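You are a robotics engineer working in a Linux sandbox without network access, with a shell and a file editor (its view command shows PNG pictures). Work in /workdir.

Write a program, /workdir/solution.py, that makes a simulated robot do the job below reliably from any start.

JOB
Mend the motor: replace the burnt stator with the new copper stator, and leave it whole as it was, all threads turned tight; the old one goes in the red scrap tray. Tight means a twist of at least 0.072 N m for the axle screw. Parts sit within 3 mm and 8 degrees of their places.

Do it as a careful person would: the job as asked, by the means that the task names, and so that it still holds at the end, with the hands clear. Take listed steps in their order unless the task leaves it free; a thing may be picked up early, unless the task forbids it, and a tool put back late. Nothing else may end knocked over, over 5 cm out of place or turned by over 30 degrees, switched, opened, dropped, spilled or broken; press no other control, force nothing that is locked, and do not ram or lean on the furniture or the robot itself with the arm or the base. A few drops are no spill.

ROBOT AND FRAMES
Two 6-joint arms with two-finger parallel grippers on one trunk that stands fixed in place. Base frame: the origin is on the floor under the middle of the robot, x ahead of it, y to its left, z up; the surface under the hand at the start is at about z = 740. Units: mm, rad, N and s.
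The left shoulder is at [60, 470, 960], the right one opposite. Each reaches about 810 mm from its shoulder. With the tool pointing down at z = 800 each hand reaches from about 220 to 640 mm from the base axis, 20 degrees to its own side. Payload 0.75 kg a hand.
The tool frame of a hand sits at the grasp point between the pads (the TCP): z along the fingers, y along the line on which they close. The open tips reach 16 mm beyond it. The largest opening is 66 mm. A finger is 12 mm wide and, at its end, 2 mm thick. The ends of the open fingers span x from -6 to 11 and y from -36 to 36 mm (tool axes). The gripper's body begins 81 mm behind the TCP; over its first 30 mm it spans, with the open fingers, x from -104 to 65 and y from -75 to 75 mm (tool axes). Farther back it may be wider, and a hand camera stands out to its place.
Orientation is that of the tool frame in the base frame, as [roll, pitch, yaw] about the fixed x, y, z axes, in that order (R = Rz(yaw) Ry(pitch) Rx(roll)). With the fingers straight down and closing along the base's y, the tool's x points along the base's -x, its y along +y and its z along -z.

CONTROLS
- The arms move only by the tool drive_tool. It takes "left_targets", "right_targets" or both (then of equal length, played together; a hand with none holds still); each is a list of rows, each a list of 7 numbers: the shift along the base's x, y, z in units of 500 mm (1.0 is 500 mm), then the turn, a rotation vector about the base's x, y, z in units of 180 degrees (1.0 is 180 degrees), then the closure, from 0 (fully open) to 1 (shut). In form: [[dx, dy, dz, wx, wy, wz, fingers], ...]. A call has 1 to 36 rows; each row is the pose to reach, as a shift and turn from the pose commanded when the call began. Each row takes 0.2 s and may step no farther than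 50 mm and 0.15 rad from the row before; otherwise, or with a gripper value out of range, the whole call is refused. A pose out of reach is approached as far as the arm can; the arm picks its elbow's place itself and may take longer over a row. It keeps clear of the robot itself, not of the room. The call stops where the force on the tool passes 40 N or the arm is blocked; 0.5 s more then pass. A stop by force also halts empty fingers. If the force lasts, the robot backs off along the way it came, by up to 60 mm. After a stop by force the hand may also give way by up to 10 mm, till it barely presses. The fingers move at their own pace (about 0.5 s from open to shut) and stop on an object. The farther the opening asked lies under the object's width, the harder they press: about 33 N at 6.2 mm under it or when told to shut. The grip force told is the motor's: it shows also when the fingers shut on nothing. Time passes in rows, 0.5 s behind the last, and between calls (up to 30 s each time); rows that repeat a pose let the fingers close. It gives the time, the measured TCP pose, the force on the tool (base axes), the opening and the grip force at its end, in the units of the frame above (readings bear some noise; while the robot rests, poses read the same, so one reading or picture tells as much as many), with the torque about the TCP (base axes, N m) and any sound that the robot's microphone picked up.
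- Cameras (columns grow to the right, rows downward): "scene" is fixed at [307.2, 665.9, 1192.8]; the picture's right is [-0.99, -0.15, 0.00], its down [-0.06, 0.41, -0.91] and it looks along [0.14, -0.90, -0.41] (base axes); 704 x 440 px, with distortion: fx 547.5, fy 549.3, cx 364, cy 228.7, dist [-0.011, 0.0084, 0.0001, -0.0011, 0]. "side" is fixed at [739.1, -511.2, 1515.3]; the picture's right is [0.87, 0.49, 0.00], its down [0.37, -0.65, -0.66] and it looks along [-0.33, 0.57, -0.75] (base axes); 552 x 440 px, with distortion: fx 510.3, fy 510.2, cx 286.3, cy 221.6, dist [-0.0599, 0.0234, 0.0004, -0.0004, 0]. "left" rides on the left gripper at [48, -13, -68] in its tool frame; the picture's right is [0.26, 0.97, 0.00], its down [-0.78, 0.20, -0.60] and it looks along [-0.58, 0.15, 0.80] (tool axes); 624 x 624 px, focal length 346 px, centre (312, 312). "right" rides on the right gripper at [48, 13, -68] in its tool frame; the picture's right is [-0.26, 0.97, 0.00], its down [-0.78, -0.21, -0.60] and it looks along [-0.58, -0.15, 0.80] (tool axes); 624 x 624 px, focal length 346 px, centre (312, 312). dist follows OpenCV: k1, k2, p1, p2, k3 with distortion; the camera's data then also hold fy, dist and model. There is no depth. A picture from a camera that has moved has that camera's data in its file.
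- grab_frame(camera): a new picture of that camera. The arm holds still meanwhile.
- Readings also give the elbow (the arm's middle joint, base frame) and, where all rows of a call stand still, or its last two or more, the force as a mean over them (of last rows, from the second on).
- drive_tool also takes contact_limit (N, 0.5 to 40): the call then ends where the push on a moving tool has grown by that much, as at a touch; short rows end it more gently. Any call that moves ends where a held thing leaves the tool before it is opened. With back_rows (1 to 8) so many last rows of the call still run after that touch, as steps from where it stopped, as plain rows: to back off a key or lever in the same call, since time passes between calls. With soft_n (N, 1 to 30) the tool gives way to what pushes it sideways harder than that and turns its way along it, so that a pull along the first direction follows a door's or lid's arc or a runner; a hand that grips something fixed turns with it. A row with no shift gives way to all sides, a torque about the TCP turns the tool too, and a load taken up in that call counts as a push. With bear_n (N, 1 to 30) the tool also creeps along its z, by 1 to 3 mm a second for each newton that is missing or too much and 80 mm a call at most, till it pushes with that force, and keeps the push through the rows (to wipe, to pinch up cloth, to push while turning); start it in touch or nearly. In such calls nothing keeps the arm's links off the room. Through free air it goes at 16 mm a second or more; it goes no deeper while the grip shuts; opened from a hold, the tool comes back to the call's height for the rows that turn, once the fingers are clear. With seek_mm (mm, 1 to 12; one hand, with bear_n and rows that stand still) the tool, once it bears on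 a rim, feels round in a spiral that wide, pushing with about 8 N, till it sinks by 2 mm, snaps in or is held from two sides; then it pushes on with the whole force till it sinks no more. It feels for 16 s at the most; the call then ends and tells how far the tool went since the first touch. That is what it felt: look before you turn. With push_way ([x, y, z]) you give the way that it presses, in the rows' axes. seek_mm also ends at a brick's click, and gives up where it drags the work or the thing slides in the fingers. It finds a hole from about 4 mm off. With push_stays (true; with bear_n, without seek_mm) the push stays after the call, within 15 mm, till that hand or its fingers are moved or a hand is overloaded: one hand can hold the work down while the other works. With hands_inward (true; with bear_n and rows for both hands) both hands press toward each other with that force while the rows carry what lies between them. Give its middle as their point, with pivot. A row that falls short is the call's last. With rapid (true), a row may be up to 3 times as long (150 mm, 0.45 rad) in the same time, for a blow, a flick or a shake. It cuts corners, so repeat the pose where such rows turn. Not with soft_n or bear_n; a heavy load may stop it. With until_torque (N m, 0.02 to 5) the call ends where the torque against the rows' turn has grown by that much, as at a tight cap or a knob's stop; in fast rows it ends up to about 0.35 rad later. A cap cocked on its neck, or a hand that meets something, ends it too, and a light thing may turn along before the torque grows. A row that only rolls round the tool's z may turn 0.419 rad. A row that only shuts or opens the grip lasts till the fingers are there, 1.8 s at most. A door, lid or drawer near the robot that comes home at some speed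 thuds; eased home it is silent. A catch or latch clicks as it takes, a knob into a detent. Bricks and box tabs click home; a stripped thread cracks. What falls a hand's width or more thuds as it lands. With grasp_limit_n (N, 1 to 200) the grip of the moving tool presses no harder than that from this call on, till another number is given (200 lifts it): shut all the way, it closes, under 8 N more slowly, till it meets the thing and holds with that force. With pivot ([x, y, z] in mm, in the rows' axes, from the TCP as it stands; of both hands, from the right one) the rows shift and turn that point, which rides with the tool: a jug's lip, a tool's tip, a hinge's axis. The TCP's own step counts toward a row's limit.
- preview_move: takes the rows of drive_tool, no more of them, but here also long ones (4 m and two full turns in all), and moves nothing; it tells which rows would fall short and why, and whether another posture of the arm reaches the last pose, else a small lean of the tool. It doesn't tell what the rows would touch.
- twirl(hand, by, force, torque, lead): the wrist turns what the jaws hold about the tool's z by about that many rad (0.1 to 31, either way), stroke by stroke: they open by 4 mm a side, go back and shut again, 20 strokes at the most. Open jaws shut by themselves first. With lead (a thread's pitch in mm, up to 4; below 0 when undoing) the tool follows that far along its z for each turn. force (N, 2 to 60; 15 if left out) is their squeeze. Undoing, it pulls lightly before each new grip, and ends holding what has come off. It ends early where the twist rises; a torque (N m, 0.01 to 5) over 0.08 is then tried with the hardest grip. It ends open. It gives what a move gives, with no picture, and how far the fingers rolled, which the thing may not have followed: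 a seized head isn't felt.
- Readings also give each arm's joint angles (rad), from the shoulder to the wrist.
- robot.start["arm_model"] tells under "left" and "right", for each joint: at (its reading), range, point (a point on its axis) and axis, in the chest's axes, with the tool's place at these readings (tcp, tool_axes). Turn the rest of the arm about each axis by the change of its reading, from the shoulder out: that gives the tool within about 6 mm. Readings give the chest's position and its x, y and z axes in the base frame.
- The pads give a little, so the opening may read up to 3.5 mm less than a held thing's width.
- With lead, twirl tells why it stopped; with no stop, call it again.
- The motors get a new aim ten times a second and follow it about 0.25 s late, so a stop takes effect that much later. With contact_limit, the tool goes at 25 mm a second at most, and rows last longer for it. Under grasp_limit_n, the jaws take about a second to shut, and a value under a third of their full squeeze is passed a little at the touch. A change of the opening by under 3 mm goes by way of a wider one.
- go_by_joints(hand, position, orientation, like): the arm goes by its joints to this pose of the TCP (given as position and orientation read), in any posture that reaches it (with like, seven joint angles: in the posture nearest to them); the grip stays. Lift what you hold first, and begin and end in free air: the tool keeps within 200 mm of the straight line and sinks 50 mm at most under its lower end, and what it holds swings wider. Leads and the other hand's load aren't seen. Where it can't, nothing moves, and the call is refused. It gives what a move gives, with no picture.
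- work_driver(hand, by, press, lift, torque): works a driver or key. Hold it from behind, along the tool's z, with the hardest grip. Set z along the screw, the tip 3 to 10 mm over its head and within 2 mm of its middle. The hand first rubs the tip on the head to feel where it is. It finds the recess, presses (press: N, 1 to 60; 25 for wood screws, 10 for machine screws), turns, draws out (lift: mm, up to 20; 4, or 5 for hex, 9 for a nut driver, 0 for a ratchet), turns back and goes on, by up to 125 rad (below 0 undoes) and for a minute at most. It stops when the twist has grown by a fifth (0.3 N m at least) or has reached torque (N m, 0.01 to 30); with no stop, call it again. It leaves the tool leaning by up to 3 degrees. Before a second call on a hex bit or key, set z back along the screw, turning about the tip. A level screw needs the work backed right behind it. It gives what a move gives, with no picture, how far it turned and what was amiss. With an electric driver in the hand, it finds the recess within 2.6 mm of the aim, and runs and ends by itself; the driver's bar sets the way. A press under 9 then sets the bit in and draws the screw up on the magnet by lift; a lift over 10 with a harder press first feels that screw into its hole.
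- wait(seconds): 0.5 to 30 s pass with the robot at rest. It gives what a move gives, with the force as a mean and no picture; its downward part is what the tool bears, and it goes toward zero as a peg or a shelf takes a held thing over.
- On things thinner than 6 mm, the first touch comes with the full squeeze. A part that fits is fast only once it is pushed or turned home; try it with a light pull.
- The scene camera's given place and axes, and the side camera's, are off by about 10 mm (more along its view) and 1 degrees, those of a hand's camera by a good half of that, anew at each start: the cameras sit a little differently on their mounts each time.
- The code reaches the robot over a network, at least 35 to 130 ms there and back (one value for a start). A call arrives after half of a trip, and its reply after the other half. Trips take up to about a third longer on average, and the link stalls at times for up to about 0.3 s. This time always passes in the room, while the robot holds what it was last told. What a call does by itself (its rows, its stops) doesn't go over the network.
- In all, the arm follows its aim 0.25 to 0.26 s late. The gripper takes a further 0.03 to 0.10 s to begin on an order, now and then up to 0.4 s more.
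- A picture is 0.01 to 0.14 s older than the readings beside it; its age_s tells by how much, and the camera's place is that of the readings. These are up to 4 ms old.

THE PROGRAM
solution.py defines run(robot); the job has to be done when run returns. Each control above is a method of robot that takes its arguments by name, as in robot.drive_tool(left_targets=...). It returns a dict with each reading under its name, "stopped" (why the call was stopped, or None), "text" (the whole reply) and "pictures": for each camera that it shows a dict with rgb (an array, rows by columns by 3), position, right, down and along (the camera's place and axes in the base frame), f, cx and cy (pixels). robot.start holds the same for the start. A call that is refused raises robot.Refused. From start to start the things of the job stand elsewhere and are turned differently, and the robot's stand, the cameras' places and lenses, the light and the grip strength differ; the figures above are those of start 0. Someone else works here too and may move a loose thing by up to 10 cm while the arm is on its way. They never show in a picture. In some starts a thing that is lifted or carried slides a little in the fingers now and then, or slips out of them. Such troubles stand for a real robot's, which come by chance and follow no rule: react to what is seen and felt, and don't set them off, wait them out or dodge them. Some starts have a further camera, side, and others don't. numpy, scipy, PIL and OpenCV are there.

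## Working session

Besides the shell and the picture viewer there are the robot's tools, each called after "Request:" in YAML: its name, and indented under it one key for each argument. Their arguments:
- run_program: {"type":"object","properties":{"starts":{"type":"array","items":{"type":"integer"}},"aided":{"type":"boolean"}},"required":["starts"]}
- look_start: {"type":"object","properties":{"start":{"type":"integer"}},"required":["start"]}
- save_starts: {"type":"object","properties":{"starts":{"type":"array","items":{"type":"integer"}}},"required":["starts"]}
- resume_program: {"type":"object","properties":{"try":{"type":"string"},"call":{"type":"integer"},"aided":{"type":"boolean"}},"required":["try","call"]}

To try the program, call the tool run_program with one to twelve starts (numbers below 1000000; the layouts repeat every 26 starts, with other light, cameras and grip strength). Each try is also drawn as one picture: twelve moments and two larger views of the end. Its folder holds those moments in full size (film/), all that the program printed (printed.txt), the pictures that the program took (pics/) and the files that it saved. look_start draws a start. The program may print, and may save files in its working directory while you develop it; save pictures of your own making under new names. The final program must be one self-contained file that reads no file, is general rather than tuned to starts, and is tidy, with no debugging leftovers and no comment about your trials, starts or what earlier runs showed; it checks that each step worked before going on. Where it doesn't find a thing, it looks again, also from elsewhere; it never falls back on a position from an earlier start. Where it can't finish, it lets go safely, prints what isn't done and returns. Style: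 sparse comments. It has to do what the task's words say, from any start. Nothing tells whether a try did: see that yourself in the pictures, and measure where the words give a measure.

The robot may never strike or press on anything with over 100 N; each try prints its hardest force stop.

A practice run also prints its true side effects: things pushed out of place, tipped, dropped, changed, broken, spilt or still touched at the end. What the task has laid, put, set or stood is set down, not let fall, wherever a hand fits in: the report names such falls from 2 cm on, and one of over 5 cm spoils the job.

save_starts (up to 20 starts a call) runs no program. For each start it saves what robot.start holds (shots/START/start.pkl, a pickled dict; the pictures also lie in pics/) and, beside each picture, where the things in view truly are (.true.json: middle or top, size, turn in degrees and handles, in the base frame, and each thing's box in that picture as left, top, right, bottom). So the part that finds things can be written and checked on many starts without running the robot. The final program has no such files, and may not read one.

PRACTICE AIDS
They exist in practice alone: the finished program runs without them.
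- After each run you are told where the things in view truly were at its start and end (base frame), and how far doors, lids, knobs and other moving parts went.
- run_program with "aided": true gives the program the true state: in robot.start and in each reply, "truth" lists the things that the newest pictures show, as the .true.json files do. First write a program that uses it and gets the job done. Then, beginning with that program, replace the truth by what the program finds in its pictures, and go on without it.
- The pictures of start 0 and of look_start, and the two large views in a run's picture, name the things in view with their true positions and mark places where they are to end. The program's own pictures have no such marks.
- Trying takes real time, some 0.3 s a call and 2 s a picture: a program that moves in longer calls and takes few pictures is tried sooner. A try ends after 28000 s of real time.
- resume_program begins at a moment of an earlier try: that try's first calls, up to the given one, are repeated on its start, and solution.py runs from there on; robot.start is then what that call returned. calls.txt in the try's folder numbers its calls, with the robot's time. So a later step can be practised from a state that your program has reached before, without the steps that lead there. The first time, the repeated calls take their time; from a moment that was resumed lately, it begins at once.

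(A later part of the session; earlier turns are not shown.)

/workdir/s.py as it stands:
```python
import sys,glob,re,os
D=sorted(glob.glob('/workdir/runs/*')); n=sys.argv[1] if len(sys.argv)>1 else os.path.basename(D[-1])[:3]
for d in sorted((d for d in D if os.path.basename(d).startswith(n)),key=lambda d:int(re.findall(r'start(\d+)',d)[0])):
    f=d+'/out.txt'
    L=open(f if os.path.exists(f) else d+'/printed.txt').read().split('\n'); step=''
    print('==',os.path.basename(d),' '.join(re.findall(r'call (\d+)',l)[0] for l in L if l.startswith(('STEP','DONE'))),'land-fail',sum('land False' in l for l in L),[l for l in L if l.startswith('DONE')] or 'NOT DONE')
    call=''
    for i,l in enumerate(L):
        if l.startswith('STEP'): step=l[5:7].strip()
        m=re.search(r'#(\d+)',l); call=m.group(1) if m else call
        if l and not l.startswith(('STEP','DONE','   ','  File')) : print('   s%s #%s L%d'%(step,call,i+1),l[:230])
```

Request:
run_program:
  starts: [262,263,264,265,266,267,268,269]
  aided: true

```text
start 262: the program ran to its end; ended at 674 s after 468 calls; force stops 0; side effects: none; picture: runs/071_start262/film.png
truly, at the start (base frame, mm): copper stator middle [527.0, -3.0, 754.0], turned 79.0 degrees; ball bearing middle [465.0, -50.0, 798.0], turned -90.0 degrees; rotor bell middle [465.0, -50.0, 792.0], turned -90.0 degrees; brass cup washer middle [465.0, -50.0, 812.0], turned -90.0 degrees; axle screw middle [465.0, -50.0, 811.0], turned -90.0 degrees; burnt stator middle [465.0, -50.0, 784.0], turned -90.0 degrees; scrap top [350.0, 138.0, 744.0], turned -114.0 degrees; red scrap tray middle [350.0, 138.0, 756.0], turned -114.0 degrees; yellow screwdriver middle [415.0, -273.0, 824.0], turned -61.0 degrees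; stator holder middle [480.0, 165.0, 749.0], turned -90.0 degrees; screwdriver holder middle [405.0, -256.0, 768.0], turned -61.0 degrees
truly, at the end (base frame, mm): copper stator middle [465.0, -50.0, 784.0], turned 30.0 degrees; ball bearing middle [465.0, -50.0, 798.0], turned -75.0 degrees; rotor bell middle [466.0, -50.0, 792.0], turned -90.0 degrees; brass cup washer middle [465.0, -50.0, 812.0], turned -55.0 degrees; axle screw middle [465.0, -50.0, 811.0], turned 153.0 degrees; burnt stator middle [348.0, 128.0, 752.0], turned -89.0 degrees; scrap top [351.0, 140.0, 744.0], turned -113.0 degrees; yellow screwdriver middle [415.0, -273.0, 824.0], turned -61.0 degrees; screwdriver holder middle [405.0, -256.0, 768.0], turned -61.0 degrees; red scrap tray middle [351.0, 140.0, 756.0], turned -113.0 degrees; stator holder middle [480.0, 165.0, 749.0], turned -90.0 degrees

start 263: the program ran to its end; ended at 608 s after 431 calls; force stops 0; side effects: none; picture: runs/071_start263/film.png
truly, at the start (base frame, mm): copper stator middle [378.0, -125.0, 759.0], turned 11.0 degrees; ball bearing middle [415.0, -150.0, 798.0], turned -90.0 degrees; rotor bell middle [415.0, -150.0, 792.0], turned -90.0 degrees; brass cup washer middle [415.0, -150.0, 812.0], turned -90.0 degrees; axle screw middle [415.0, -150.0, 811.0], turned -90.0 degrees; burnt stator middle [415.0, -150.0, 784.0], turned -90.0 degrees; scrap top [321.0, -13.0, 744.0], turned -86.0 degrees; yellow screwdriver middle [366.0, -374.0, 824.0], turned -128.0 degrees; screwdriver holder middle [379.0, -358.0, 768.0], turned -128.0 degrees; red scrap tray middle [321.0, -13.0, 756.0], turned -86.0 degrees; stator holder middle [430.0, 65.0, 749.0], turned -90.0 degrees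; motor leaflet middle [674.0, -211.0, 873.0], turned -97.0 degrees
truly, at the end (base frame, mm): copper stator middle [415.0, -150.0, 784.0], turned 61.0 degrees; ball bearing middle [415.0, -150.0, 798.0], turned -90.0 degrees; rotor bell middle [416.0, -150.0, 792.0], turned -90.0 degrees; brass cup washer middle [415.0, -150.0, 812.0], turned -90.0 degrees; axle screw middle [415.0, -150.0, 811.0], turned 25.0 degrees; burnt stator middle [322.0, -12.0, 752.0], turned -92.0 degrees; scrap top [321.0, -13.0, 744.0], turned -86.0 degrees; yellow screwdriver middle [366.0, -374.0, 824.0], turned -128.0 degrees; screwdriver holder middle [379.0, -358.0, 768.0], turned -128.0 degrees

start 264: the program ran to its end; ended at 784 s after 576 calls; force stops 0; side effects: none; picture: runs/071_start264/film.png
truly, at the start (base frame, mm): copper stator middle [389.0, -235.0, 749.0], turned -105.0 degrees; ball bearing middle [515.0, -200.0, 798.0], turned -90.0 degrees; rotor bell middle [515.0, -200.0, 792.0], turned -90.0 degrees; brass cup washer middle [515.0, -200.0, 812.0], turned -90.0 degrees; burnt stator middle [515.0, -200.0, 784.0], turned -90.0 degrees; scrap top [396.0, 90.0, 744.0], turned -111.0 degrees; red scrap tray middle [396.0, 90.0, 756.0], turned -111.0 degrees; yellow screwdriver middle [495.0, -416.0, 824.0], turned -123.0 degrees; stator holder middle [530.0, 15.0, 749.0], turned -90.0 degrees; screwdriver holder middle [506.0, -399.0, 768.0], turned -123.0 degrees; motor leaflet middle [760.0, -281.0, 873.0], turned -74.0 degrees
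truly, at the end (base frame, mm): copper stator middle [515.0, -200.0, 784.0], turned -120.0 degrees; ball bearing middle [515.0, -200.0, 798.0], turned -104.0 degrees; rotor bell middle [516.0, -200.0, 792.0], turned -90.0 degrees; brass cup washer middle [515.0, -200.0, 812.0], turned -90.0 degrees; axle screw middle [515.0, -200.0, 811.0], turned -143.0 degrees; burnt stator middle [395.0, 76.0, 752.0], turned -86.0 degrees; yellow screwdriver middle [495.0, -416.0, 824.0], turned -123.0 degrees; screwdriver holder middle [506.0, -399.0, 768.0], turned -123.0 degrees; red scrap tray middle [396.0, 90.0, 756.0], turned -111.0 degrees

start 265: the program ran to its end; ended at 695 s after 482 calls; force stops 0; side effects: none; picture: runs/071_start265/film.png
truly, at the start (base frame, mm): copper stator middle [475.0, -102.0, 759.0], turned -109.0 degrees; ball bearing middle [515.0, -100.0, 798.0], turned -90.0 degrees; rotor bell middle [515.0, -100.0, 792.0], turned -90.0 degrees; brass cup washer middle [515.0, -100.0, 812.0], turned -90.0 degrees; axle screw middle [515.0, -100.0, 811.0], turned -90.0 degrees; burnt stator middle [515.0, -100.0, 784.0], turned -90.0 degrees; scrap top [381.0, 55.0, 744.0], turned -81.0 degrees; red scrap tray middle [381.0, 55.0, 756.0], turned -81.0 degrees; yellow screwdriver middle [440.0, -221.0, 824.0], turned -54.0 degrees; stator holder middle [530.0, 115.0, 749.0], turned -90.0 degrees; screwdriver holder middle [428.0, -205.0, 768.0], turned -54.0 degrees
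truly, at the end (base frame, mm): copper stator middle [515.0, -100.0, 784.0], turned -90.0 degrees; ball bearing middle [515.0, -100.0, 798.0], turned -89.0 degrees; rotor bell middle [514.0, -100.0, 792.0], turned -90.0 degrees; brass cup washer middle [514.0, -100.0, 812.0], turned -90.0 degrees; axle screw middle [515.0, -100.0, 811.0], turned -37.0 degrees; burnt stator middle [375.0, 49.0, 752.0], turned -89.0 degrees; scrap top [381.0, 55.0, 744.0], turned -81.0 degrees; yellow screwdriver middle [440.0, -221.0, 824.0], turned -54.0 degrees; screwdriver holder middle [428.0, -205.0, 768.0], turned -54.0 degrees; red scrap tray middle [381.0, 55.0, 756.0], turned -81.0 degrees

start 266: the program ran to its end; ended at 715 s after 507 calls; force stops 0; side effects: none; picture: runs/071_start266/film.png
truly, at the start (base frame, mm): copper stator middle [540.0, -235.0, 749.0], turned 57.0 degrees; ball bearing middle [515.0, -100.0, 798.0], turned -90.0 degrees; rotor bell middle [515.0, -100.0, 792.0], turned -90.0 degrees; brass cup washer middle [515.0, -100.0, 812.0], turned -90.0 degrees; axle screw middle [515.0, -100.0, 811.0], turned -90.0 degrees; burnt stator middle [515.0, -100.0, 784.0], turned -90.0 degrees; scrap top [412.0, 165.0, 744.0], turned -80.0 degrees; red scrap tray middle [412.0, 165.0, 756.0], turned -80.0 degrees; stator holder middle [530.0, 115.0, 749.0], turned -90.0 degrees; yellow screwdriver middle [605.0, -389.0, 824.0], turned -66.0 degrees
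truly, at the end (base frame, mm): copper stator middle [515.0, -100.0, 784.0], turned 60.0 degrees; rotor bell middle [515.0, -100.0, 792.0], turned -90.0 degrees; brass cup washer middle [516.0, -100.0, 812.0], turned -133.0 degrees; axle screw middle [515.0, -100.0, 811.0], turned 143.0 degrees; burnt stator middle [416.0, 168.0, 752.0], turned -71.0 degrees; scrap top [412.0, 165.0, 744.0], turned -80.0 degrees; yellow screwdriver middle [605.0, -389.0, 824.0], turned -66.0 degrees; red scrap tray middle [412.0, 165.0, 756.0], turned -80.0 degrees; screwdriver holder middle [597.0, -371.0, 768.0], turned -66.0 degrees

start 267: the program ran to its end; ended at 587 s after 416 calls; force stops 0; side effects: none; picture: runs/071_start267/film.png
truly, at the start (base frame, mm): copper stator middle [399.0, -210.0, 749.0], turned 122.0 degrees; ball bearing middle [465.0, -150.0, 798.0], turned -90.0 degrees; rotor bell middle [465.0, -150.0, 792.0], turned -90.0 degrees; brass cup washer middle [465.0, -150.0, 812.0], turned -90.0 degrees; axle screw middle [465.0, -150.0, 811.0], turned -90.0 degrees; burnt stator middle [465.0, -150.0, 784.0], turned -90.0 degrees; scrap top [364.0, 79.0, 744.0], turned -71.0 degrees; red scrap tray middle [364.0, 79.0, 756.0], turned -71.0 degrees; stator holder middle [480.0, 65.0, 749.0], turned -90.0 degrees; yellow screwdriver middle [532.0, -371.0, 824.0], turned -72.0 degrees; screwdriver holder middle [526.0, -352.0, 768.0], turned -72.0 degrees
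truly, at the end (base frame, mm): copper stator middle [465.0, -150.0, 784.0], turned 121.0 degrees; ball bearing middle [465.0, -150.0, 798.0], turned -104.0 degrees; rotor bell middle [465.0, -150.0, 792.0], turned -90.0 degrees; brass cup washer middle [465.0, -150.0, 812.0], turned -86.0 degrees; axle screw middle [465.0, -150.0, 811.0], turned 15.0 degrees; burnt stator middle [358.0, 65.0, 752.0], turned -88.0 degrees; scrap top [364.0, 79.0, 744.0], turned -71.0 degrees; yellow screwdriver middle [532.0, -371.0, 824.0], turned -72.0 degrees; screwdriver holder middle [526.0, -352.0, 768.0], turned -72.0 degrees; red scrap tray middle [364.0, 79.0, 756.0], turned -71.0 degrees

start 268: the program ran to its end; ended at 797 s after 555 calls; force stops 0; side effects: none; picture: runs/071_start268/film.png
truly, at the start (base frame, mm): copper stator middle [567.0, -31.0, 755.0], turned 7.0 degrees; ball bearing middle [565.0, -200.0, 798.0], turned -90.0 degrees; rotor bell middle [565.0, -200.0, 792.0], turned -90.0 degrees; brass cup washer middle [565.0, -200.0, 812.0], turned -90.0 degrees; axle screw middle [565.0, -200.0, 811.0], turned -90.0 degrees; burnt stator middle [565.0, -200.0, 784.0], turned -90.0 degrees; scrap top [450.0, -39.0, 744.0], turned -104.0 degrees; yellow screwdriver middle [576.0, -375.0, 824.0], turned -91.0 degrees; red scrap tray middle [450.0, -39.0, 756.0], turned -104.0 degrees; screwdriver holder middle [576.0, -355.0, 768.0], turned -91.0 degrees; stator holder middle [587.0, 19.0, 749.0], turned -79.0 degrees
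truly, at the end (base frame, mm): copper stator middle [565.0, -200.0, 784.0], turned 61.0 degrees; rotor bell middle [566.0, -200.0, 792.0], turned -90.0 degrees; brass cup washer middle [565.0, -200.0, 812.0], turned -112.0 degrees; axle screw middle [565.0, -200.0, 811.0], turned 11.0 degrees; burnt stator middle [451.0, -36.0, 752.0], turned -89.0 degrees; scrap top [450.0, -39.0, 744.0], turned -104.0 degrees; yellow screwdriver middle [576.0, -375.0, 824.0], turned -91.0 degrees; screwdriver holder middle [576.0, -355.0, 768.0], turned -91.0 degrees

start 269: the program ran to its end; ended at 543 s after 393 calls; force stops 0; side effects: none; picture: runs/071_start269/film.png
truly, at the start (base frame, mm): copper stator middle [328.0, -88.0, 749.0], turned -114.0 degrees; ball bearing middle [465.0, -100.0, 798.0], turned -90.0 degrees; rotor bell middle [465.0, -100.0, 792.0], turned -90.0 degrees; brass cup washer middle [465.0, -100.0, 812.0], turned -90.0 degrees; axle screw middle [465.0, -100.0, 811.0], turned -90.0 degrees; burnt stator middle [465.0, -100.0, 784.0], turned -90.0 degrees; scrap top [318.0, 120.0, 744.0], turned -87.0 degrees; yellow screwdriver middle [461.0, -319.0, 824.0], turned -90.0 degrees; red scrap tray middle [318.0, 120.0, 756.0], turned -87.0 degrees; screwdriver holder middle [461.0, -299.0, 768.0], turned -90.0 degrees; stator holder middle [480.0, 115.0, 749.0], turned -90.0 degrees; motor leaflet middle [759.0, -191.0, 873.0], turned -98.0 degrees
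truly, at the end (base frame, mm): copper stator middle [465.0, -100.0, 784.0], turned -120.0 degrees; ball bearing middle [465.0, -100.0, 798.0], turned -84.0 degrees; rotor bell middle [465.0, -100.0, 792.0], turned -90.0 degrees; brass cup washer middle [466.0, -100.0, 812.0], turned 49.0 degrees; axle screw middle [465.0, -100.0, 811.0], turned 121.0 degrees; burnt stator middle [319.0, 98.0, 752.0], turned -57.0 degrees; scrap top [318.0, 120.0, 744.0], turned -87.0 degrees; yellow screwdriver middle [461.0, -319.0, 824.0], turned -90.0 degrees; screwdriver holder middle [461.0, -299.0, 768.0], turned -90.0 degrees; red scrap tray middle [318.0, 120.0, 756.0], turned -87.0 degrees; stator holder middle [480.0, 115.0, 749.0], turned -90.0 degrees
```

```bash
cd /workdir && python3 s.py 071 | grep -v ' M ' | cut -c1-200; for d in runs/071_*; do echo "== $d"; grep '^MEASURE' $d/out.txt; grep '^M ' $d/out.txt | awk '{printf "%s:%s/%s(%s) ", $2, $4, $8, $10} END {print ""}'; done; grep -il "crack" runs/071_*/out.txt
```

```text
== 071_start262 0 34 38 96 117 142 169 240 274 301 381 464 468 land-fail 0 ['DONE call 468, 674 s, real 815 s, cpu 67 s, 220 MB']
   s6 #182 L152 the copper stator is not where it was; trying again
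   s6 #182 L153   HUNT copper stator [63.24 46.52 13.63]
   s10 #384 L366 MEASURE grip 32.6 w 7.5 T0 0.000 yaw 33.0
== 071_start263 0 34 37 92 114 139 164 195 225 262 343 426 431 land-fail 1 ['DONE call 431, 608 s, real 747 s, cpu 63 s, 213 MB']
   s10 #346 L332 MEASURE grip 32.8 w 7.2 T0 0.030 yaw 19.0
   s10 #367 L338   #367 538s drive_tool {} stopped in row 1 (right hand): the held thing left the tool; the commanded pose is now the measured one []
== 071_start264 0 34 37 98 120 143 167 201 366 395 488 571 576 land-fail 0 ['DONE call 576, 784 s, real 945 s, cpu 73 s, 213 MB']
   s2 #48 L42   #48 87s drive_tool {} stopped in row 13 (right hand): the held thing left the tool; the commanded pose is now the measured one []
   s7 #267 L258 the bearing doesn't go on the axle; trying again
   s7 #327 L319 the bearing doesn't go on the axle; trying again
   s9 #468 L465   #468 664s drive_tool {} stopped in row 7 (right hand): the held thing left the tool; the commanded pose is now the measured one []
   s10 #491 L492 MEASURE grip 32.9 w 7.8 T0 0.005 yaw -143.0
   s10 #521 L501   #521 723s drive_tool {} stopped in row 1 (right hand): the held thing left the tool; the commanded pose is now the measured one []
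== 071_start265 0 35 39 101 124 147 172 213 252 279 393 477 482 land-fail 0 ['DONE call 482, 695 s, real 850 s, cpu 62 s, 220 MB']
   s9 #358 L320   #358 549s drive_tool {} stopped in row 7 (right hand): the held thing left the tool; the commanded pose is now the measured one []
   s9 #369 L329   #369 562s drive_tool {} stopped in row 7 (right hand): the held thing left the tool; the commanded pose is now the measured one []
   s10 #396 L357 MEASURE grip 20.8 w 7.9 T0 0.025 yaw -41.0
== 071_start266 0 34 37 97 118 149 195 232 267 333 420 503 507 land-fail 2 ['DONE call 507, 715 s, real 920 s, cpu 68 s, 221 MB']
   s4 #125 L114 the fingers don't get round the bearing; trying again
   s10 #423 L413 MEASURE grip 32.9 w 7.9 T0 -0.020 yaw 13.0
== 071_start267 0 34 37 86 108 131 155 188 219 249 329 412 416 land-fail 0 ['DONE call 416, 587 s, real 738 s, cpu 66 s, 213 MB']
   s9 #315 L310   #315 476s drive_tool {} stopped in row 7 (right hand): the held thing left the tool; the commanded pose is now the measured one []
   s10 #332 L331 MEASURE grip 31.9 w 7.3 T0 -0.035 yaw 7.0
== 071_start268 0 34 37 120 147 169 191 254 281 321 465 550 555 land-fail 6 ['DONE call 555, 796 s, real 902 s, cpu 71 s, 221 MB']
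   s9 #409 L357   #409 621s drive_tool {} stopped in row 6 (right hand): the held thing left the tool; the commanded pose is now the measured one []
   s9 #439 L379   #439 662s drive_tool {} stopped in row 7 (right hand): the held thing left the tool; the commanded pose is now the measured one []
   s10 #468 L405 MEASURE grip 29.4 w 6.5 T0 0.005 yaw 11.0
   s10 #476 L406   #476 710s drive_tool {} stopped in row 1 (right hand): the held thing left the tool; the commanded pose is now the measured one []
== 071_start269 0 34 37 86 109 131 155 188 213 237 306 389 393 land-fail 0 ['DONE call 393, 543 s, real 703 s, cpu 54 s, 211 MB']
   s10 #309 L319 MEASURE grip 23.2 w 7.6 T0 0.010 yaw 1.0
== runs/071_start262
MEASURE grip 32.6 w 7.5 T0 0.000 yaw 33.0
3:-0.035/1(7.5) 7:-0.020/1(7.5) 10:-0.020/1(7.3) 14:-0.030/1(7.3) 17:-0.065/2(7.3) 21:-0.050/3(7.3) 24:-0.030/6(7.3) 28:-0.030/9(7.3) 31:-0.045/12(7.3) 34:-0.060/16(7.3) 38:-0.020/19(7.3) 41:-0.055/23(7.3) 45:-0.030/26(7.3) 48:0.005/30(7.3) 52:-0.015/34(7.3) 60:-0.015/42(7.3) 69:0.005/51(7.3) 77:-0.030/59(7.3) 86:-0.075/68(7.3) 95:-0.025/77(7.3) 103:-0.005/85(7.3) 112:-0.010/94(7.3) 120:0.010/103(7.3) 129:-0.015/112(7.3) 138:0.020/120(7.3) 
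== runs/071_start263
MEASURE grip 32.8 w 7.2 T0 0.030 yaw 19.0
3:-0.060/0(7.3) 7:-0.060/1(7.3) 10:-0.085/1(7.3) 14:-0.070/2(7.3) 17:-0.025/6(0.0) 21:-0.020/6(0.0) 24:-0.025/6(0.0) 28:-0.020/6(0.0) 31:-0.035/6(0.0) 34:-0.055/6(0.0) 38:-0.050/6(0.0) 41:-0.025/6(0.0) 45:-0.030/6(0.0) 48:-0.045/6(0.0) 52:-0.060/6(0.0) 60:0.000/6(0.0) 69:-0.045/6(0.0) 77:-0.045/6(0.0) 86:-0.040/6(0.0) 95:-0.035/6(0.0) 103:-0.060/6(0.0) 112:-0.020/6(0.0) 120:-0.035/6(0.0) 129:-0.040/6(0.0) 138:-0.035/6(0.0) 
== runs/071_start264
MEASURE grip 32.9 w 7.8 T0 0.005 yaw -143.0
3:0.000/0(7.8) 7:-0.030/0(7.8) 10:-0.025/0(7.6) 14:-0.015/0(7.7) 17:-0.015/0(7.7) 21:0.020/0(7.6) 24:0.030/0(7.6) 28:0.010/0(0.0) 31:0.030/0(0.0) 34:-0.030/0(0.0) 38:-0.010/0(0.0) 41:-0.040/0(0.0) 45:0.015/0(0.0) 48:-0.030/0(0.0) 52:-0.030/0(0.0) 60:0.005/0(0.0) 69:0.025/0(0.0) 77:0.010/0(0.0) 86:-0.020/0(0.0) 95:-0.050/0(0.0) 103:-0.035/0(0.0) 112:-0.015/0(0.0) 120:-0.010/0(0.0) 129:-0.005/0(0.0) 138:-0.010/0(0.0) 
== runs/071_start265
MEASURE grip 20.8 w 7.9 T0 0.025 yaw -41.0
3:-0.015/0(7.9) 7:-0.010/0(7.9) 10:-0.005/0(7.5) 14:0.010/0(7.6) 17:-0.005/0(7.6) 21:-0.005/0(7.6) 24:0.015/0(7.7) 28:0.030/0(7.7) 31:-0.040/0(7.7) 34:-0.040/0(7.8) 38:-0.030/1(7.8) 41:-0.020/1(7.9) 45:-0.050/2(7.5) 48:-0.010/2(7.5) 52:-0.015/2(7.5) 60:-0.015/2(7.4) 69:-0.040/2(7.9) 77:-0.050/3(7.4) 86:-0.030/3(7.5) 95:-0.035/3(8.1) 103:-0.055/3(7.8) 112:0.000/4(7.8) 120:-0.015/4(7.7) 129:-0.020/4(7.4) 138:-0.080/4(7.4) 
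== runs/071_start266
MEASURE grip 32.9 w 7.9 T0 -0.020 yaw 13.0
3:-0.050/1(7.9) 7:-0.045/3(7.9) 10:0.000/5(7.9) 14:-0.005/8(7.9) 17:-0.035/11(7.9) 21:-0.055/15(7.9) 24:-0.035/18(7.9) 28:-0.045/21(7.9) 31:-0.045/24(7.9) 34:-0.045/27(7.9) 38:-0.040/31(7.9) 41:-0.005/34(8.0) 45:-0.030/38(8.0) 48:-0.035/41(8.0) 52:-0.050/44(8.0) 60:0.015/53(8.0) 69:-0.005/62(8.0) 77:0.010/70(8.0) 86:-0.035/79(8.0) 95:-0.015/87(8.0) 103:-0.025/96(8.0) 112:-0.005/105(8.0) 120:-0.015/113(8.0) 129:-0.030/121(8.0) 138:-0.030/130(8.0) 
== runs/071_start267
MEASURE grip 31.9 w 7.3 T0 -0.035 yaw 7.0
3:-0.075/1(7.4) 7:-0.060/2(7.4) 10:-0.030/2(7.5) 14:-0.050/3(7.5) 17:-0.015/3(7.1) 21:-0.020/3(7.1) 24:-0.020/3(7.4) 28:-0.075/3(7.3) 31:-0.045/3(7.3) 34:-0.045/3(7.4) 38:-0.050/4(7.4) 41:-0.040/5(7.6) 45:-0.040/5(7.6) 48:-0.015/5(7.7) 52:-0.010/6(7.6) 60:-0.040/6(8.1) 69:-0.030/6(7.2) 77:-0.005/6(7.1) 86:-0.015/6(7.1) 95:-0.065/7(7.3) 103:-0.020/7(7.3) 112:-0.030/7(7.3) 120:-0.015/7(7.1) 129:-0.040/8(7.0) 138:-0.035/8(7.0) 
== runs/071_start268
MEASURE grip 29.4 w 6.5 T0 0.005 yaw 11.0
3:-0.015/0(0.0) 7:-0.035/0(0.0) 10:-0.005/0(0.0) 14:-0.015/0(0.0) 17:-0.015/0(0.0) 21:-0.020/0(0.0) 24:0.005/0(0.0) 28:-0.015/0(0.0) 31:0.000/0(0.0) 34:-0.015/0(0.0) 38:-0.030/0(0.0) 41:-0.030/0(0.0) 45:-0.010/0(0.0) 48:-0.040/0(0.0) 52:-0.040/0(0.0) 60:-0.030/0(0.0) 69:-0.025/0(0.0) 77:-0.005/0(0.0) 86:-0.005/0(0.0) 95:-0.030/0(0.0) 103:-0.035/0(0.0) 112:-0.020/0(0.0) 120:-0.045/0(0.0) 129:0.010/0(0.0) 138:-0.025/0(0.0) 
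== runs/071_start269
MEASURE grip 23.2 w 7.6 T0 0.010 yaw 1.0
3:0.010/0(7.6) 7:-0.005/0(7.6) 10:-0.020/0(7.8) 14:-0.010/0(7.6) 17:-0.020/1(7.5) 21:-0.035/2(7.5) 24:-0.020/5(7.5) 28:0.010/8(7.5) 31:-0.020/12(7.5) 34:-0.005/15(7.5) 38:-0.040/19(7.5) 41:-0.030/22(7.5) 45:-0.035/26(7.5) 48:-0.065/29(7.5) 52:0.030/33(7.5) 60:-0.005/41(7.5) 69:-0.030/50(7.5) 77:-0.015/59(7.5) 86:-0.055/68(7.5) 95:-0.015/76(7.5) 103:-0.045/85(7.5) 112:-0.010/94(7.5) 120:0.000/103(7.5) 129:0.015/111(7.5) 138:-0.020/120(7.5) 
```

```bash
cd /workdir && for r in runs/024_start1; do echo "=== $r"; awk '/^def main/{f=1} f' $r/solution.py | cut -c1-260; echo ---; cat $r/printed.txt $r/out.txt 2>/dev/null | cut -c1-300 | head -70; done; echo; echo ==== 023 head; cat runs/023_start1/printed.txt runs/023_start1/out.txt 2>/dev/null | head -18 | cut -c1-200
```

```text
=== runs/024_start1
def main(robot):
    state = {k: v for k, v in robot.start.items() if k.startswith(('left_', 'right_')) or k == 't'}
    robot, a, l, S = load(robot, '/workdir/runs/020_start1/state_driver.pkl'); a.state.update(state); a.aim = a.q + a.sag; a.closure = 1 - a.width / 66
    c = S.t + [.4, -.2, -.8]; L = 838 - 744.7
    def snap(tag):
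        s = a.look(); keep(s, tag, p=a.p, Rt=a.R, w=a.width, mt=S.t, mR=S.R, truth=robot.truth); print('snap', tag, a.p - c, np.degrees(between(a.R[:, 2], -UP)), 'j6 %.2f' % a.q[5], a.width, a.reading('contact_force'), a.reading('torque'))
    def still(n=3):
        T = []
        for i in range(n): a.note(robot.wait(seconds=.5)); T.append(a.reading('torque')[2])
        return '%.3f +-%.3f lag %.1f' % (np.mean(T), np.std(T), 1000 * (a.aim[5] - a.q[5]))
    a.grip(30); a.shift([0, 0, 30]); a.jump(c + [0, 0, 200], a.R); a.grip(46, grasp_limit_n=200)
    top, col = vec(388.94, -323.53, 893.9), vec(387.22, -324.91, 821.07); ax = unit(top - col)
    R = rot(between(UP, ax)) @ facing(np.radians(-23)); g = col + ax * (838 - col[2])
    a.roll(.7); a.move(g + ax * 110, R); a.land(g + ax * 90, R, side=1.5, height=3); a.move(g + ax * 12, R, step=15); a.land(g, R, side=.8)
    a.grip(0); g1, R1 = a.pose; a.move(g1 + ax * 35, R1, step=8); a.move(g1 + ax * 100, R1, step=15)
    a.move(c + [0, 0, 71 + 22 + L], DOWN); a.roll(-1); R = a.R; R = rot(between(R[:, 2], -UP)) @ R
    p = c + [0, 0, 71 + L]
    a.land(p + [0, 0, 3], R, side=.4); snap('over'); robot.show('yellow screwdriver', 'axle screw')
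    a.move(p - [0, 0, 3], R, step=2); q = a.joints_for(p - [0, 0, 2 + 10], R); a.play([q + a.sag]); snap('press')
    j0 = a.aim[5]; y0 = robot.thing('axle screw')['yaw']
    for d in np.arange(1, 50) * .05:
        r = a.roll(j0 + d); t = robot.thing('axle screw'); u = robot.thing('yellow screwdriver')
        if t['yaw'] == y0 and abs(a.aim[5] - a.q[5]) < .01: continue
        print('  %.0f' % np.degrees(d), still(), a.p - p, a.width, 'screw', t['yaw'], 'driver', u['yaw'], u['tilt'], robot.thing('brass cup washer')['yaw'])
        if r['stopped'] or wrap(y0 - t['yaw'], 360) > 25: break
    j0 = a.aim[5]; y0 = t['yaw']; print('back')
    for d in np.arange(1, 30) * -.08:
        r = a.roll(j0 + d); t = robot.thing('axle screw'); u = robot.thing('yellow screwdriver')
        print('  %.0f' % np.degrees(d), still(2), a.p - p, a.width, 'screw', t['yaw'], 'driver', u['yaw'], u['tilt'], robot.thing('brass cup washer')['yaw'])
        if r['stopped'] or wrap(t['yaw'] - y0, 360) > 55: break
---
   land True 1 miss [ 0.01 -0.12  1.25] [ 0.18 -0.04  0.17] sag [  1. -19.  -6.  -1.   1.   4.] 1.6s
   land True 1 miss [ 0.65 -0.1   0.48] [-0.04  0.07  0.05] sag [  2. -20.  -3.  -1.  -3.   5.] 1.8s
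   land True 2 miss [-0.27 -0.02 -0.97] [-0.22 -0.03  0.05] sag [  0. -24.  -4.   3.  -2.   2.] 3.2s
snap over [ -0.27  -0.02 166.33] [ 0.22  0.03 -0.  ] j6 -1.00 24.0 [1.2, 0.8, 2.4] [-0.07, 0.26, -0.03]
   TRUE yellow screwdriver ([464.0, -149.0, 902.0], 7.0, 1)
   TRUE axle screw ([465.0, -150.0, 811.0], -90.0, 0)
snap press [ -0.51   0.77 160.83] [-0.6   0.19  0.  ] j6 -1.00 23.9 [5.3, 3.6, 10.0] [-0.31, 0.5, -0.05]
  3 -0.017 +-0.012 lag 5.6 [-0.81  1.3  -4.15] 23.9 screw -89.0 driver 5.0 1 -90.0
  6 0.010 +-0.008 lag 5.1 [-0.61  1.6  -4.15] 23.9 screw -89.0 driver 2.0 2 -90.0
  9 0.060 +-0.008 lag 6.6 [-0.51  1.6  -4.14] 23.9 screw -89.0 driver -1.0 2 -90.0
  11 0.040 +-0.008 lag 6.0 [-0.61  1.8  -4.34] 23.9 screw -89.0 driver -4.0 2 -90.0
  14 0.070 +-0.022 lag 10.1 [-0.61  2.01 -4.33] 23.9 screw -91.0 driver -6.0 2 -90.0
  17 0.077 +-0.009 lag 10.0 [-0.51  2.22 -4.42] 23.9 screw -93.0 driver -9.0 2 -90.0
  20 0.063 +-0.009 lag 6.8 [-0.41  2.12 -4.32] 23.9 screw -96.0 driver -12.0 2 -90.0
  23 0.127 +-0.029 lag 12.3 [-0.21  2.12 -4.42] 23.9 screw -99.0 driver -14.0 2 -90.0
  26 0.157 +-0.009 lag 18.8 [-0.01  2.1  -4.43] 23.9 screw -102.0 driver -17.0 2 -90.0
  29 0.133 +-0.019 lag 15.4 [ 0.09  2.01 -4.42] 23.9 screw -104.0 driver -20.0 2 -90.0
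  32 0.157 +-0.009 lag 17.0 [ 0.19  1.9  -4.44] 23.9 screw -107.0 driver -22.0 2 -90.0
  34 0.210 +-0.029 lag 29.1 [ 0.29  1.9  -4.44] 23.9 screw -109.0 driver -25.0 2 -90.0
  37 0.223 +-0.037 lag 21.7 [ 0.69  1.99 -4.23] 23.9 screw -112.0 driver -28.0 2 -91.0
  40 0.277 +-0.005 lag 31.6 [ 0.69  1.89 -4.23] 23.9 screw -115.0 driver -31.0 2 -91.0
  43 0.293 +-0.017 lag 37.0 [ 0.78  1.79 -4.22] 23.9 screw -117.0 driver -33.0 2 -91.0
back
  -5 -0.025 +-0.005 lag -7.6 [ 0.69  2.01 -4.29] 23.9 screw -118.0 driver -31.0 2 -91.0
  -9 0.000 +-0.000 lag -5.2 [ 0.59  2.1  -4.31] 23.9 screw -118.0 driver -27.0 2 -91.0
  -14 -0.075 +-0.005 lag -6.1 [ 0.39  2.2  -4.32] 23.9 screw -118.0 driver -22.0 2 -91.0
  -18 -0.200 +-0.050 lag -22.5 [ 0.18  2.31 -4.3 ] 23.9 screw -115.0 driver -19.0 2 -91.0
  -23 -0.215 +-0.035 lag -27.4 [-0.21  2.62 -4.61] 23.9 screw -110.0 driver -14.0 2 -91.0
  -28 -0.125 +-0.035 lag -12.0 [-0.41  2.72 -4.62] 23.6 screw -105.0 driver -9.0 2 -91.0
  -32 -0.120 +-0.010 lag -9.4 [-0.71  2.83 -4.62] 23.6 screw -100.0 driver -5.0 2 -91.0
  -37 -0.075 +-0.005 lag -14.9 [-1.11  2.73 -4.51] 23.6 screw -96.0 driver 0.0 2 -91.0
  -41 -0.020 +-0.010 lag -3.2 [-1.21  2.72 -4.42] 23.6 screw -90.0 driver 5.0 2 -90.0
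  -46 -0.015 +-0.015 lag -9.9 [-1.51  2.83 -4.52] 23.6 screw -86.0 driver 10.0 3 -90.0
  -50 -0.035 +-0.005 lag -5.9 [-1.41  2.93 -4.53] 23.6 screw -81.0 driver 15.0 3 -90.0
  -55 -0.065 +-0.005 lag -6.9 [-1.61  2.94 -4.51] 23.6 screw -76.0 driver 19.0 3 -90.0
  -60 -0.035 +-0.015 lag -5.0 [-1.81  2.84 -4.53] 23.6 screw -71.0 driver 24.0 3 -90.0
  -64 -0.030 +-0.020 lag -10.0 [-2.11  2.84 -4.63] 23.6 screw -66.0 driver 28.0 3 -90.0
  -69 -0.045 +-0.015 lag -3.2 [-2.11  2.53 -4.54] 23.6 screw -62.0 driver 33.0 3 -90.0
  -73 -0.060 +-0.010 lag -4.0 [-2.21  2.54 -4.53] 23.6 screw -57.0 driver 38.0 3 -90.0

==== 023 head
snap rolled [  0.57  -1.17 182.31] [ 0.21 -0.15  0.  ] j6 -2.79 23.5 [-0.9, -0.6, -4.7] [0.14, -0.15, -0.01]
   land True 1 miss [ 0.22 -0.15  0.01] [ 0.02  0.04 -0.08] sag [  1. -20.  -9.   1.   2.   3.] 1.7s
snap over [  0.22  -0.15 167.31] [-0.02 -0.04  0.  ] j6 -2.79 23.5 [1.0, 0.6, 2.0] [-0.07, 0.26, -0.03]
   TRUE yellow screwdriver ([464.0, -150.0, 903.0], 110.0, 1)
snap touch [  1.6   -0.15 161.73] [-0.07  0.12  0.  ] j6 -2.79 23.5 [2.5, 2.7, 4.2] [-0.06, 0.19, 0.0]
snap press [  2.39  -0.36 160.95] [-0.25  0.31  0.  ] j6 -2.79 24.0 [3.0, 1.4, 9.5] [-0.38, 0.33, 0.03]
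  6 0.007 +-0.013 lag 7.1 [ 3.37 -0.25 -3.49] 2.9 23.7 screw 1.0 driver 104.0 1 -90.0
  13 0.005 +-0.018 lag 1.8 [ 3.27 -0.86 -4.4 ] 3.9 23.7 screw 1.0 driver 97.0 1 -90.0
  19 0.037 +-0.013 lag 8.2 [ 3.27 -0.95 -4.4 ] 5.5 23.7 screw 2.0 driver 91.0 1 -90.0
  25 0.028 +-0.022 lag 3.0 [ 3.17 -1.35 -4.39] 5.4 23.7 screw -2.0 driver 85.0 1 -90.0
  32 0.045 +-0.026 lag 5.0 [ 3.18 -1.65 -4.3 ] 2.5 23.7 screw -6.0 driver 79.0 1 -91.0
  38 0.103 +-0.011 lag 11.9 [ 3.28 -1.95 -4.38] 7.5 23.7 screw -12.0 driver 73.0 1 -91.0
  44 0.133 +-0.028 lag 11.5 [ 3.08 -2.14 -4.47] 7.6 23.7 screw -18.0 driver 66.0 1 -91.0
  50 0.152 +-0.015 lag 15.0 [ 2.88 -2.24 -4.38] 1.6 23.7 screw -24.0 driver 61.0 1 -92.0
  57 0.217 +-0.028 lag 21.5 [ 2.88 -2.46 -4.5 ] 4.9 23.6 screw -29.0 driver 55.0 1 -92.0
  63 0.305 +-0.046 lag 26.4 [ 2.67 -2.45 -4.59] 6.9 23.6 screw -35.0 driver 49.0 1 -93.0
  69 0.333 +-0.039 lag 28.7 [ 2.08 -2.13 -4.78] 4.2 23.6 screw -41.0 driver 43.0 1 -93.0
  76 0.328 +-0.033 lag 31.2 [ 1.78 -1.62 -4.78] 5.2 23.7 screw -47.0 driver 37.0 1 -94.0
```

```bash
cd /workdir && grep -l "twirl\|work_driver" runs/0[12]*/solution.py | while read f; do d=$(dirname $f); n=$(awk '/^def main/{f=1} f' $f | grep -c "twirl\|work_driver"); echo "$d $n"; done; grep -h -i "twirl\|work_driver" runs/0[12]*/printed.txt runs/0[12]*/out.txt 2>/dev/null | cut -c1-420 | head -40
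```

```text
runs/019_start1 1
runs/022_start1 1
  #232 twirl {'hand': 'right', 'by': 2, 'force': 33, 'torque': 0.1, 'lead': 0.8} None ['fingers rolled: 2.007', 'strokes: 2']
twirl 0.1 (-62.0, -92.0, 811.0) [ 1.59 -2.1  -2.15] 334.7
  #241 twirl {'hand': 'right', 'by': 2, 'force': 33, 'torque': 0.15, 'lead': 0.8} None ['fingers rolled: 2.007', 'strokes: 4']
twirl 0.15 (-62.0, -92.0, 811.0) [ 0.55 -3.52 -1.73] 374.5
  #202 work_driver {'hand': 'right', 'by': 4, 'press': 10, 'lift': 4, 'torque': 0.08} the bit has slid off the head ['turned: 0.0', 'stopped: the bit has slid off the head']
  #208 work_driver {'hand': 'right', 'by': 4, 'press': 10, 'lift': 4, 'torque': 0.12} the bit has slid off the head ['turned: 0.0', 'stopped: the bit has slid off the head']
  #214 work_driver {'hand': 'right', 'by': 4, 'press': 10, 'lift': 4, 'torque': 0.16} the bit has slid off the head ['turned: 0.0', 'stopped: the bit has slid off the head']
  #225 work_driver {'hand': 'right', 'by': 4, 'press': 10, 'lift': 4, 'torque': 0.22} the bit has slid off the head ['turned: 0.0', 'stopped: the bit has slid off the head']
  #232 work_driver {'hand': 'right', 'by': 4, 'press': 10, 'lift': 4, 'torque': 0.3} the bit has slid off the head ['turned: 0.0', 'stopped: the bit has slid off the head']
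  #238 work_driver {'hand': 'right', 'by': 4, 'press': 10, 'lift': 4, 'torque': 0.45} the bit has slid off the head ['turned: 0.0', 'stopped: the bit has slid off the head']
```

```bash
cd /workdir && for r in runs/019_start1; do echo "=== $r"; awk '/^def main/{f=1} f' $r/solution.py | cut -c1-300; echo ---; cat $r/printed.txt $r/out.txt 2>/dev/null | cut -c1-220 | head -90; done
```

```text
=== runs/019_start1
def main(robot):
    robot, a, l, S, p, R0 = load(robot, '/workdir/runs/017_start1/state_seated.pkl')
    c = S.t + [.4, -.2, -.8]
    def yaw(): return robot.thing('axle screw')['yaw'], robot.thing('brass cup washer')['yaw'], robot.thing('axle screw')['centre'][2]
    def snap(tag):
        s = a.look(); keep(s, tag, p=a.p, Rt=a.R, w=a.width, mt=S.t, mR=S.R, truth=robot.truth)
    a.grip(24, grasp_limit_n=200)
    def seat(R, x):
        a.grip(24); a.sag = vec(0, -21, -7, 1, 2, -1) / 1000; a.jump(c + [0, 0, 108], R)
        p = c + [0, 0, 85] - x * R[:, 0]; a.land(p, R, side=.7); a.grip(14); a.move(p - [0, 0, 3], R); snap('seat'); return p
    R = facing(2.2)
    p = seat(R, 2); print('start', yaw(), a.p - p, a.q[5])
    for T, step in ((.03, .05), (.05, .05), (.07, .05), (.09, .05), (.09, .15), (.12, .15)):
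        a.grip(0); j0 = a.q[5]; y0 = yaw()
        r = a.play([a.aim + [0, 0, 0, 0, 0, step * i] for i in range(1, int(.9 / step) + 1)], until_torque=T)
        print('T', T, step, 'rolled %.0f' % np.degrees(a.q[5] - j0), y0, yaw(), a.p - p, a.width, a.reading('torque')[2]); snap('T')
        p = seat(R, 2)
    for T in (.1, .15):
        r = a.note(robot.twirl(hand='right', by=2, force=33, torque=T, lead=.8)); print('twirl', T, yaw(), a.p - p, r['t']); snap('tw')
        a.closure = 1 - a.width / 66; a.aim = a.q + a.sag; a.shift([0, 0, 15]); p = seat(R, 3)
---
   land True 2 miss [ 0.01 -0.14  0.4 ] [ 0.12 -0.16  0.17] sag [  1. -20.  -7.   2.   2.   3.] 3.2s
start (1.0, -90.0, 811.0) [ 0.79 -0.14 -1.9 ] -1.504944125405131
  #172 drive_tool {'until_torque': 0.03} stopped in row 6 (right hand): the torque grew by the amount asked; the commanded pose is now the measured one ['stopped in row 6 (right hand): the torque grew by the amount asked
T 0.03 0.05 rolled 13 (1.0, -90.0, 811.0) (-12.0, -90.0, 811.0) [ 0.79 -0.3  -1.88] 7.9 -0.01
   land True 4 miss [-0.39  0.06 -0.53] [-0.    0.03  0.12] sag [  1. -19. -10.   1.   4.   2.] 6.6s
  #184 drive_tool {'until_torque': 0.05} stopped in row 3 (right hand): the torque grew by the amount asked; the commanded pose is now the measured one ['stopped in row 3 (right hand): the torque grew by the amount asked
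T 0.05 0.05 rolled 5 (-12.0, -90.0, 811.0) (-17.0, -90.0, 811.0) [ 0.59 -0.8  -2.07] 8.0 -0.09
   land True 3 miss [-0.39 -0.56 -0.94] [-0.1   0.17  0.17] sag [  1. -20.  -7.   1.  -1.   4.] 4.8s
  #195 drive_tool {'until_torque': 0.07} stopped in row 8 (right hand): the torque grew by the amount asked; the commanded pose is now the measured one ['stopped in row 8 (right hand): the torque grew by the amount asked
T 0.07 0.05 rolled 19 (-17.0, -90.0, 811.0) (-32.0, -91.0, 811.0) [ 0.89 -0.67 -1.94] 7.8 -0.05
   land True 3 miss [ 0.21 -0.57 -0.04] [-0.07  0.12  0.05] sag [  2. -23.  -2.   2.  -4.   3.] 4.8s
T 0.09 0.05 rolled 51 (-32.0, -91.0, 811.0) (-55.0, -91.0, 811.0) [ 1.88  1.46 -1.99] 7.7 0.02
   land True 1 miss [-0.19 -0.45  0.08] [-0.05 -0.    0.06] sag [  0. -20.  -9.   2.   2.  -0.] 1.6s
T 0.09 0.15 rolled 50 (-55.0, -91.0, 811.0) (-58.0, -92.0, 811.0) [ 2.19  1.84 -2.12] 7.9 0.07
   land True 1 miss [ 0.41 -0.56 -0.43] [-0.01  0.03  0.23] sag [  1. -22.  -7.   1.   2.   3.] 1.6s
T 0.12 0.15 rolled 51 (-58.0, -92.0, 811.0) (-61.0, -92.0, 811.0) [ 1.69 -0.14 -2.08] 8.2 0.09
   land True 1 miss [ 0.02 -0.16  0.96] [0.01 0.11 0.05] sag [  1. -20.  -5.  -0.  -1.   1.] 1.6s
  #232 twirl {'hand': 'right', 'by': 2, 'force': 33, 'torque': 0.1, 'lead': 0.8} None ['fingers rolled: 2.007', 'strokes: 2']
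twirl 0.1 (-62.0, -92.0, 811.0) [ 1.59 -2.1  -2.15] 334.7
   land True 1 miss [ 0.21 -0.45  0.57] [-0.08  0.04  0.11] sag [  1. -21.  -6.   2.  -1.   1.] 1.6s
  #241 twirl {'hand': 'right', 'by': 2, 'force': 33, 'torque': 0.15, 'lead': 0.8} None ['fingers rolled: 2.007', 'strokes: 4']
twirl 0.15 (-62.0, -92.0, 811.0) [ 0.55 -3.52 -1.73] 374.5
   land True 1 miss [ 0.41 -0.47  0.86] [-0.09  0.17 -0.07] sag [  1. -22.  -3.   1.  -4.  -1.] 1.6s
```

```bash
cd /workdir && for r in runs/018_start1 runs/017_start1; do echo "=== $r"; awk '/^def main/{f=1} f' $r/solution.py | cut -c1-260 | head -40; done; awk '/^STEP 9/{f=1} f' runs/071_start266/out.txt | grep -v '^M ' | grep "pinch\|twist\|MEAS" | cut -c1-200
```

```text
=== runs/018_start1
def main(robot):
    robot, a, l, S, p, R0 = load(robot, '/workdir/runs/017_start1/state_seated.pkl')
    c = S.t + [.4, -.2, -.8]
    def snap(tag):
        s = a.look(); keep(s, tag, p=a.p, Rt=a.R, w=a.width, mt=S.t, mR=S.R, truth=robot.truth); t = robot.thing('axle screw'); print('snap', tag, t['centre'], t['yaw'], t['tilt'])
    def still():
        r = a.note(robot.wait(seconds=2)); return np.array([a.reading('torque')[2], 1000 * (a.aim[5] - a.q[5])])
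    a.grip(24, grasp_limit_n=200); a.sag = vec(0, -21, -7, 1, 2, -1) / 1000; a.jump(c + [0, 0, 110], R0)
    p = c + [0, 0, 85] - 3 * R0[:, 0]; a.land(p, R0); snap('a'); a.grip(13)
    for z in (1, 2, 3, 4, 5):
        a.move(p - [0, 0, z], R0); print('down', z, a.p - p, a.reading('contact_force'))
    snap('b'); print([still() for _ in range(5)])
    a.grip(0); print('w', a.width, a.reading('finger_force'), a.p - p); snap('c'); j0 = a.aim[5]
    for d in np.arange(1, 25) * .07:
        r = a.roll(j0 + d); s = still(); t = robot.thing('axle screw'); print('  %.2f' % d, s, a.p - p, a.width, t['yaw'], robot.thing('brass cup washer')['yaw'])
        if r['stopped']: break
    snap('d'); a.grip(22); snap('e')
=== runs/017_start1
def main(robot):
    robot, a, l, S = load(robot, '/workdir/runs/012_start1/state_s8.pkl')
    c = S.t + [.4, -.2, -.8]
    def snap(tag):
        s = a.look(); keep(s, tag, p=a.p, Rt=a.R, w=a.width, mt=S.t, mR=S.R, truth=robot.truth); t = robot.thing('axle screw'); print('snap', tag, t['centre'], t['yaw'], t['tilt'])
    def still():
        a.play([a.aim] * 4); return np.array([a.reading('torque')[2], 1000 * (a.aim[5] - a.q[5])])
    a.grip(22); a.move(c + [0, 0, 100]); a.roll(-2.9); R0 = a.R; R0 = rot(between(R0[:, 2], -UP)) @ R0
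    p = c + [0, 0, 85] - 1.5 * R0[:, 0]; a.land(p, R0); q = a.joints_for(p, R0)
    for i in range(9):
        a.play([np.r_[(q + a.sag)[:5], -2.9]]); snap('s%d' % i)
        a.grip(0, grasp_limit_n=8); print(i, 'w', a.width, a.reading('finger_force'), 'miss', a.p - p, a.state['t'])
        T = []
        for j6 in (0, 2.9):
            a.roll(j6); T.append(still())
        print('     T', *T, 'miss', a.p - p)
        a.grip(22); a.roll(-2.9); a.learn(q, .5, vec(1, 1, 1, 1, 1, 0))
    snap('seated'); save(robot, 'seated', a, l, S, p, R0)
    for force in (8, 12, 18, 25, 200):
        a.play([np.r_[(q + a.sag)[:5], -2.9]])
        a.grip(0, grasp_limit_n=force); print('force', force, 'w', a.width, a.reading('finger_force'), 'miss', a.p - p)
        for d in (.03, .06, .1, .15, .2, .3, .5, .8):
            a.roll(-2.9 + d); print('     ', d, still())
        a.grip(22); snap('f%d' % force)
    pinch True 6 w 8.1 [-1.6  -1.05 85.42] [-9.7, -7.5, 0.5] grip 32.9 TRUE [ 0.  0. 42.] y-91 t0 (0)
    twist True 2.59 of 2.60 [-0.4  -2.14 85.31] w 7.9 F [3.9, 2.1, -2.2] T [-0.11, 0.03, 0.01]
    pinch True 1 w 7.8 [-2.02 -0.86 85.22] [9.0, 8.4, 0.1] grip 33.0 TRUE [ 0.  0. 42.] y-91 t0 (0)
    twist True 2.59 of 2.60 [-0.42 -2.25 84.41] w 7.8 F [12.1, 10.3, 3.1] T [-0.02, 0.1, -0.01]
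    pinch True 2 w 7.9 [-1.82 -1.35 84.25] [-11.7, -10.7, 1.7] grip 33.3 TRUE [ 0.  0. 42.] y-91 t0 (0)
    twist True 2.59 of 2.60 [-0.51 -2.14 84.04] w 8.0 F [2.4, 0.8, -2.6] T [0.0, -0.03, 0.05]
    pinch True 2 w 8.0 [-1.12 -0.58 85.83] [-8.3, -6.7, 1.9] grip 32.4 TRUE [ 0.  0. 42.] y-91 t0 (0)
    twist True 2.59 of 2.60 [-0.21 -0.98 85.12] w 8.0 F [-4.7, -4.5, -5.7] T [0.15, -0.28, 0.02]
    pinch True 4 w 7.8 [-0.94 -0.45 85.72] [-6.1, -5.2, 3.8] grip 33.0 TRUE [ 0.  0. 42.] y-90 t0 (0)
    twist True 2.59 of 2.60 [-0.54 -1.16 85.01] w 7.8 F [-0.1, 0.1, -2.6] T [0.03, -0.07, -0.02]
    pinch True 1 w 7.5 [-1.52 -0.72 85.83] [-10.8, -9.5, 0.0] grip 32.7 TRUE [ 0.  0. 42.] y-90 t0 (0)
    twist True 2.59 of 2.60 [-0.52 -1.63 85.51] w 7.5 F [0.4, -0.7, 0.3] T [0.12, -0.25, 0.0]
    pinch True 7 w 7.9 [-1.66 -0.67 84.83] [-10.0, -7.0, 0.4] grip 33.1 TRUE [ 0.  0. 42.] y-90 t0 (0)
    twist True 2.58 of 2.60 [-0.36 -1.47 84.91] w 7.3 F [2.8, 2.3, -1.6] T [0.14, -0.22, 0.13]
    pinch False 6 w 26.6 [-1.39 -0.07 87.8 ] [0.5, 0.2, 3.6] grip 0.0 TRUE [ 0.  0. 42.] y-90 t0 (0)
    pinch True 4 w 7.8 [-1.56 -0.8  84.61] [-7.2, -6.2, 2.8] grip 33.2 TRUE [ 0.  0. 42.] y-90 t0 (0)
    twist True -0.57 of -0.54 [ 0.97  3.57 85.05] w 7.8 F [17.4, 14.8, -0.8] T [0.08, 0.02, 0.13]
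    pinch True 2 w 7.5 [-1.81 -0.98 85.41] [-11.3, -9.0, 1.8] grip 33.0 TRUE [ 0.  0. 42.] y-90 t0 (0)
    twist True -0.55 of -0.54 [-0.1   0.12 85.89] w 7.6 F [2.4, 1.5, -2.8] T [0.19, -0.17, 0.03]
    pinch True 2 w 7.9 [ 0.1  -0.68 83.82] [-9.5, -8.0, 0.8] grip 32.9 TRUE [ 0.  0. 42.] y-90 t0 (0)
    twist True 1.49 of 1.49 [ 0.2  -0.58 83.82] w 7.9 F [13.1, 9.8, 3.1] T [-0.12, 0.17, 0.0]
MEASURE grip 32.9 w 7.9 T0 -0.020 yaw 13.0
```

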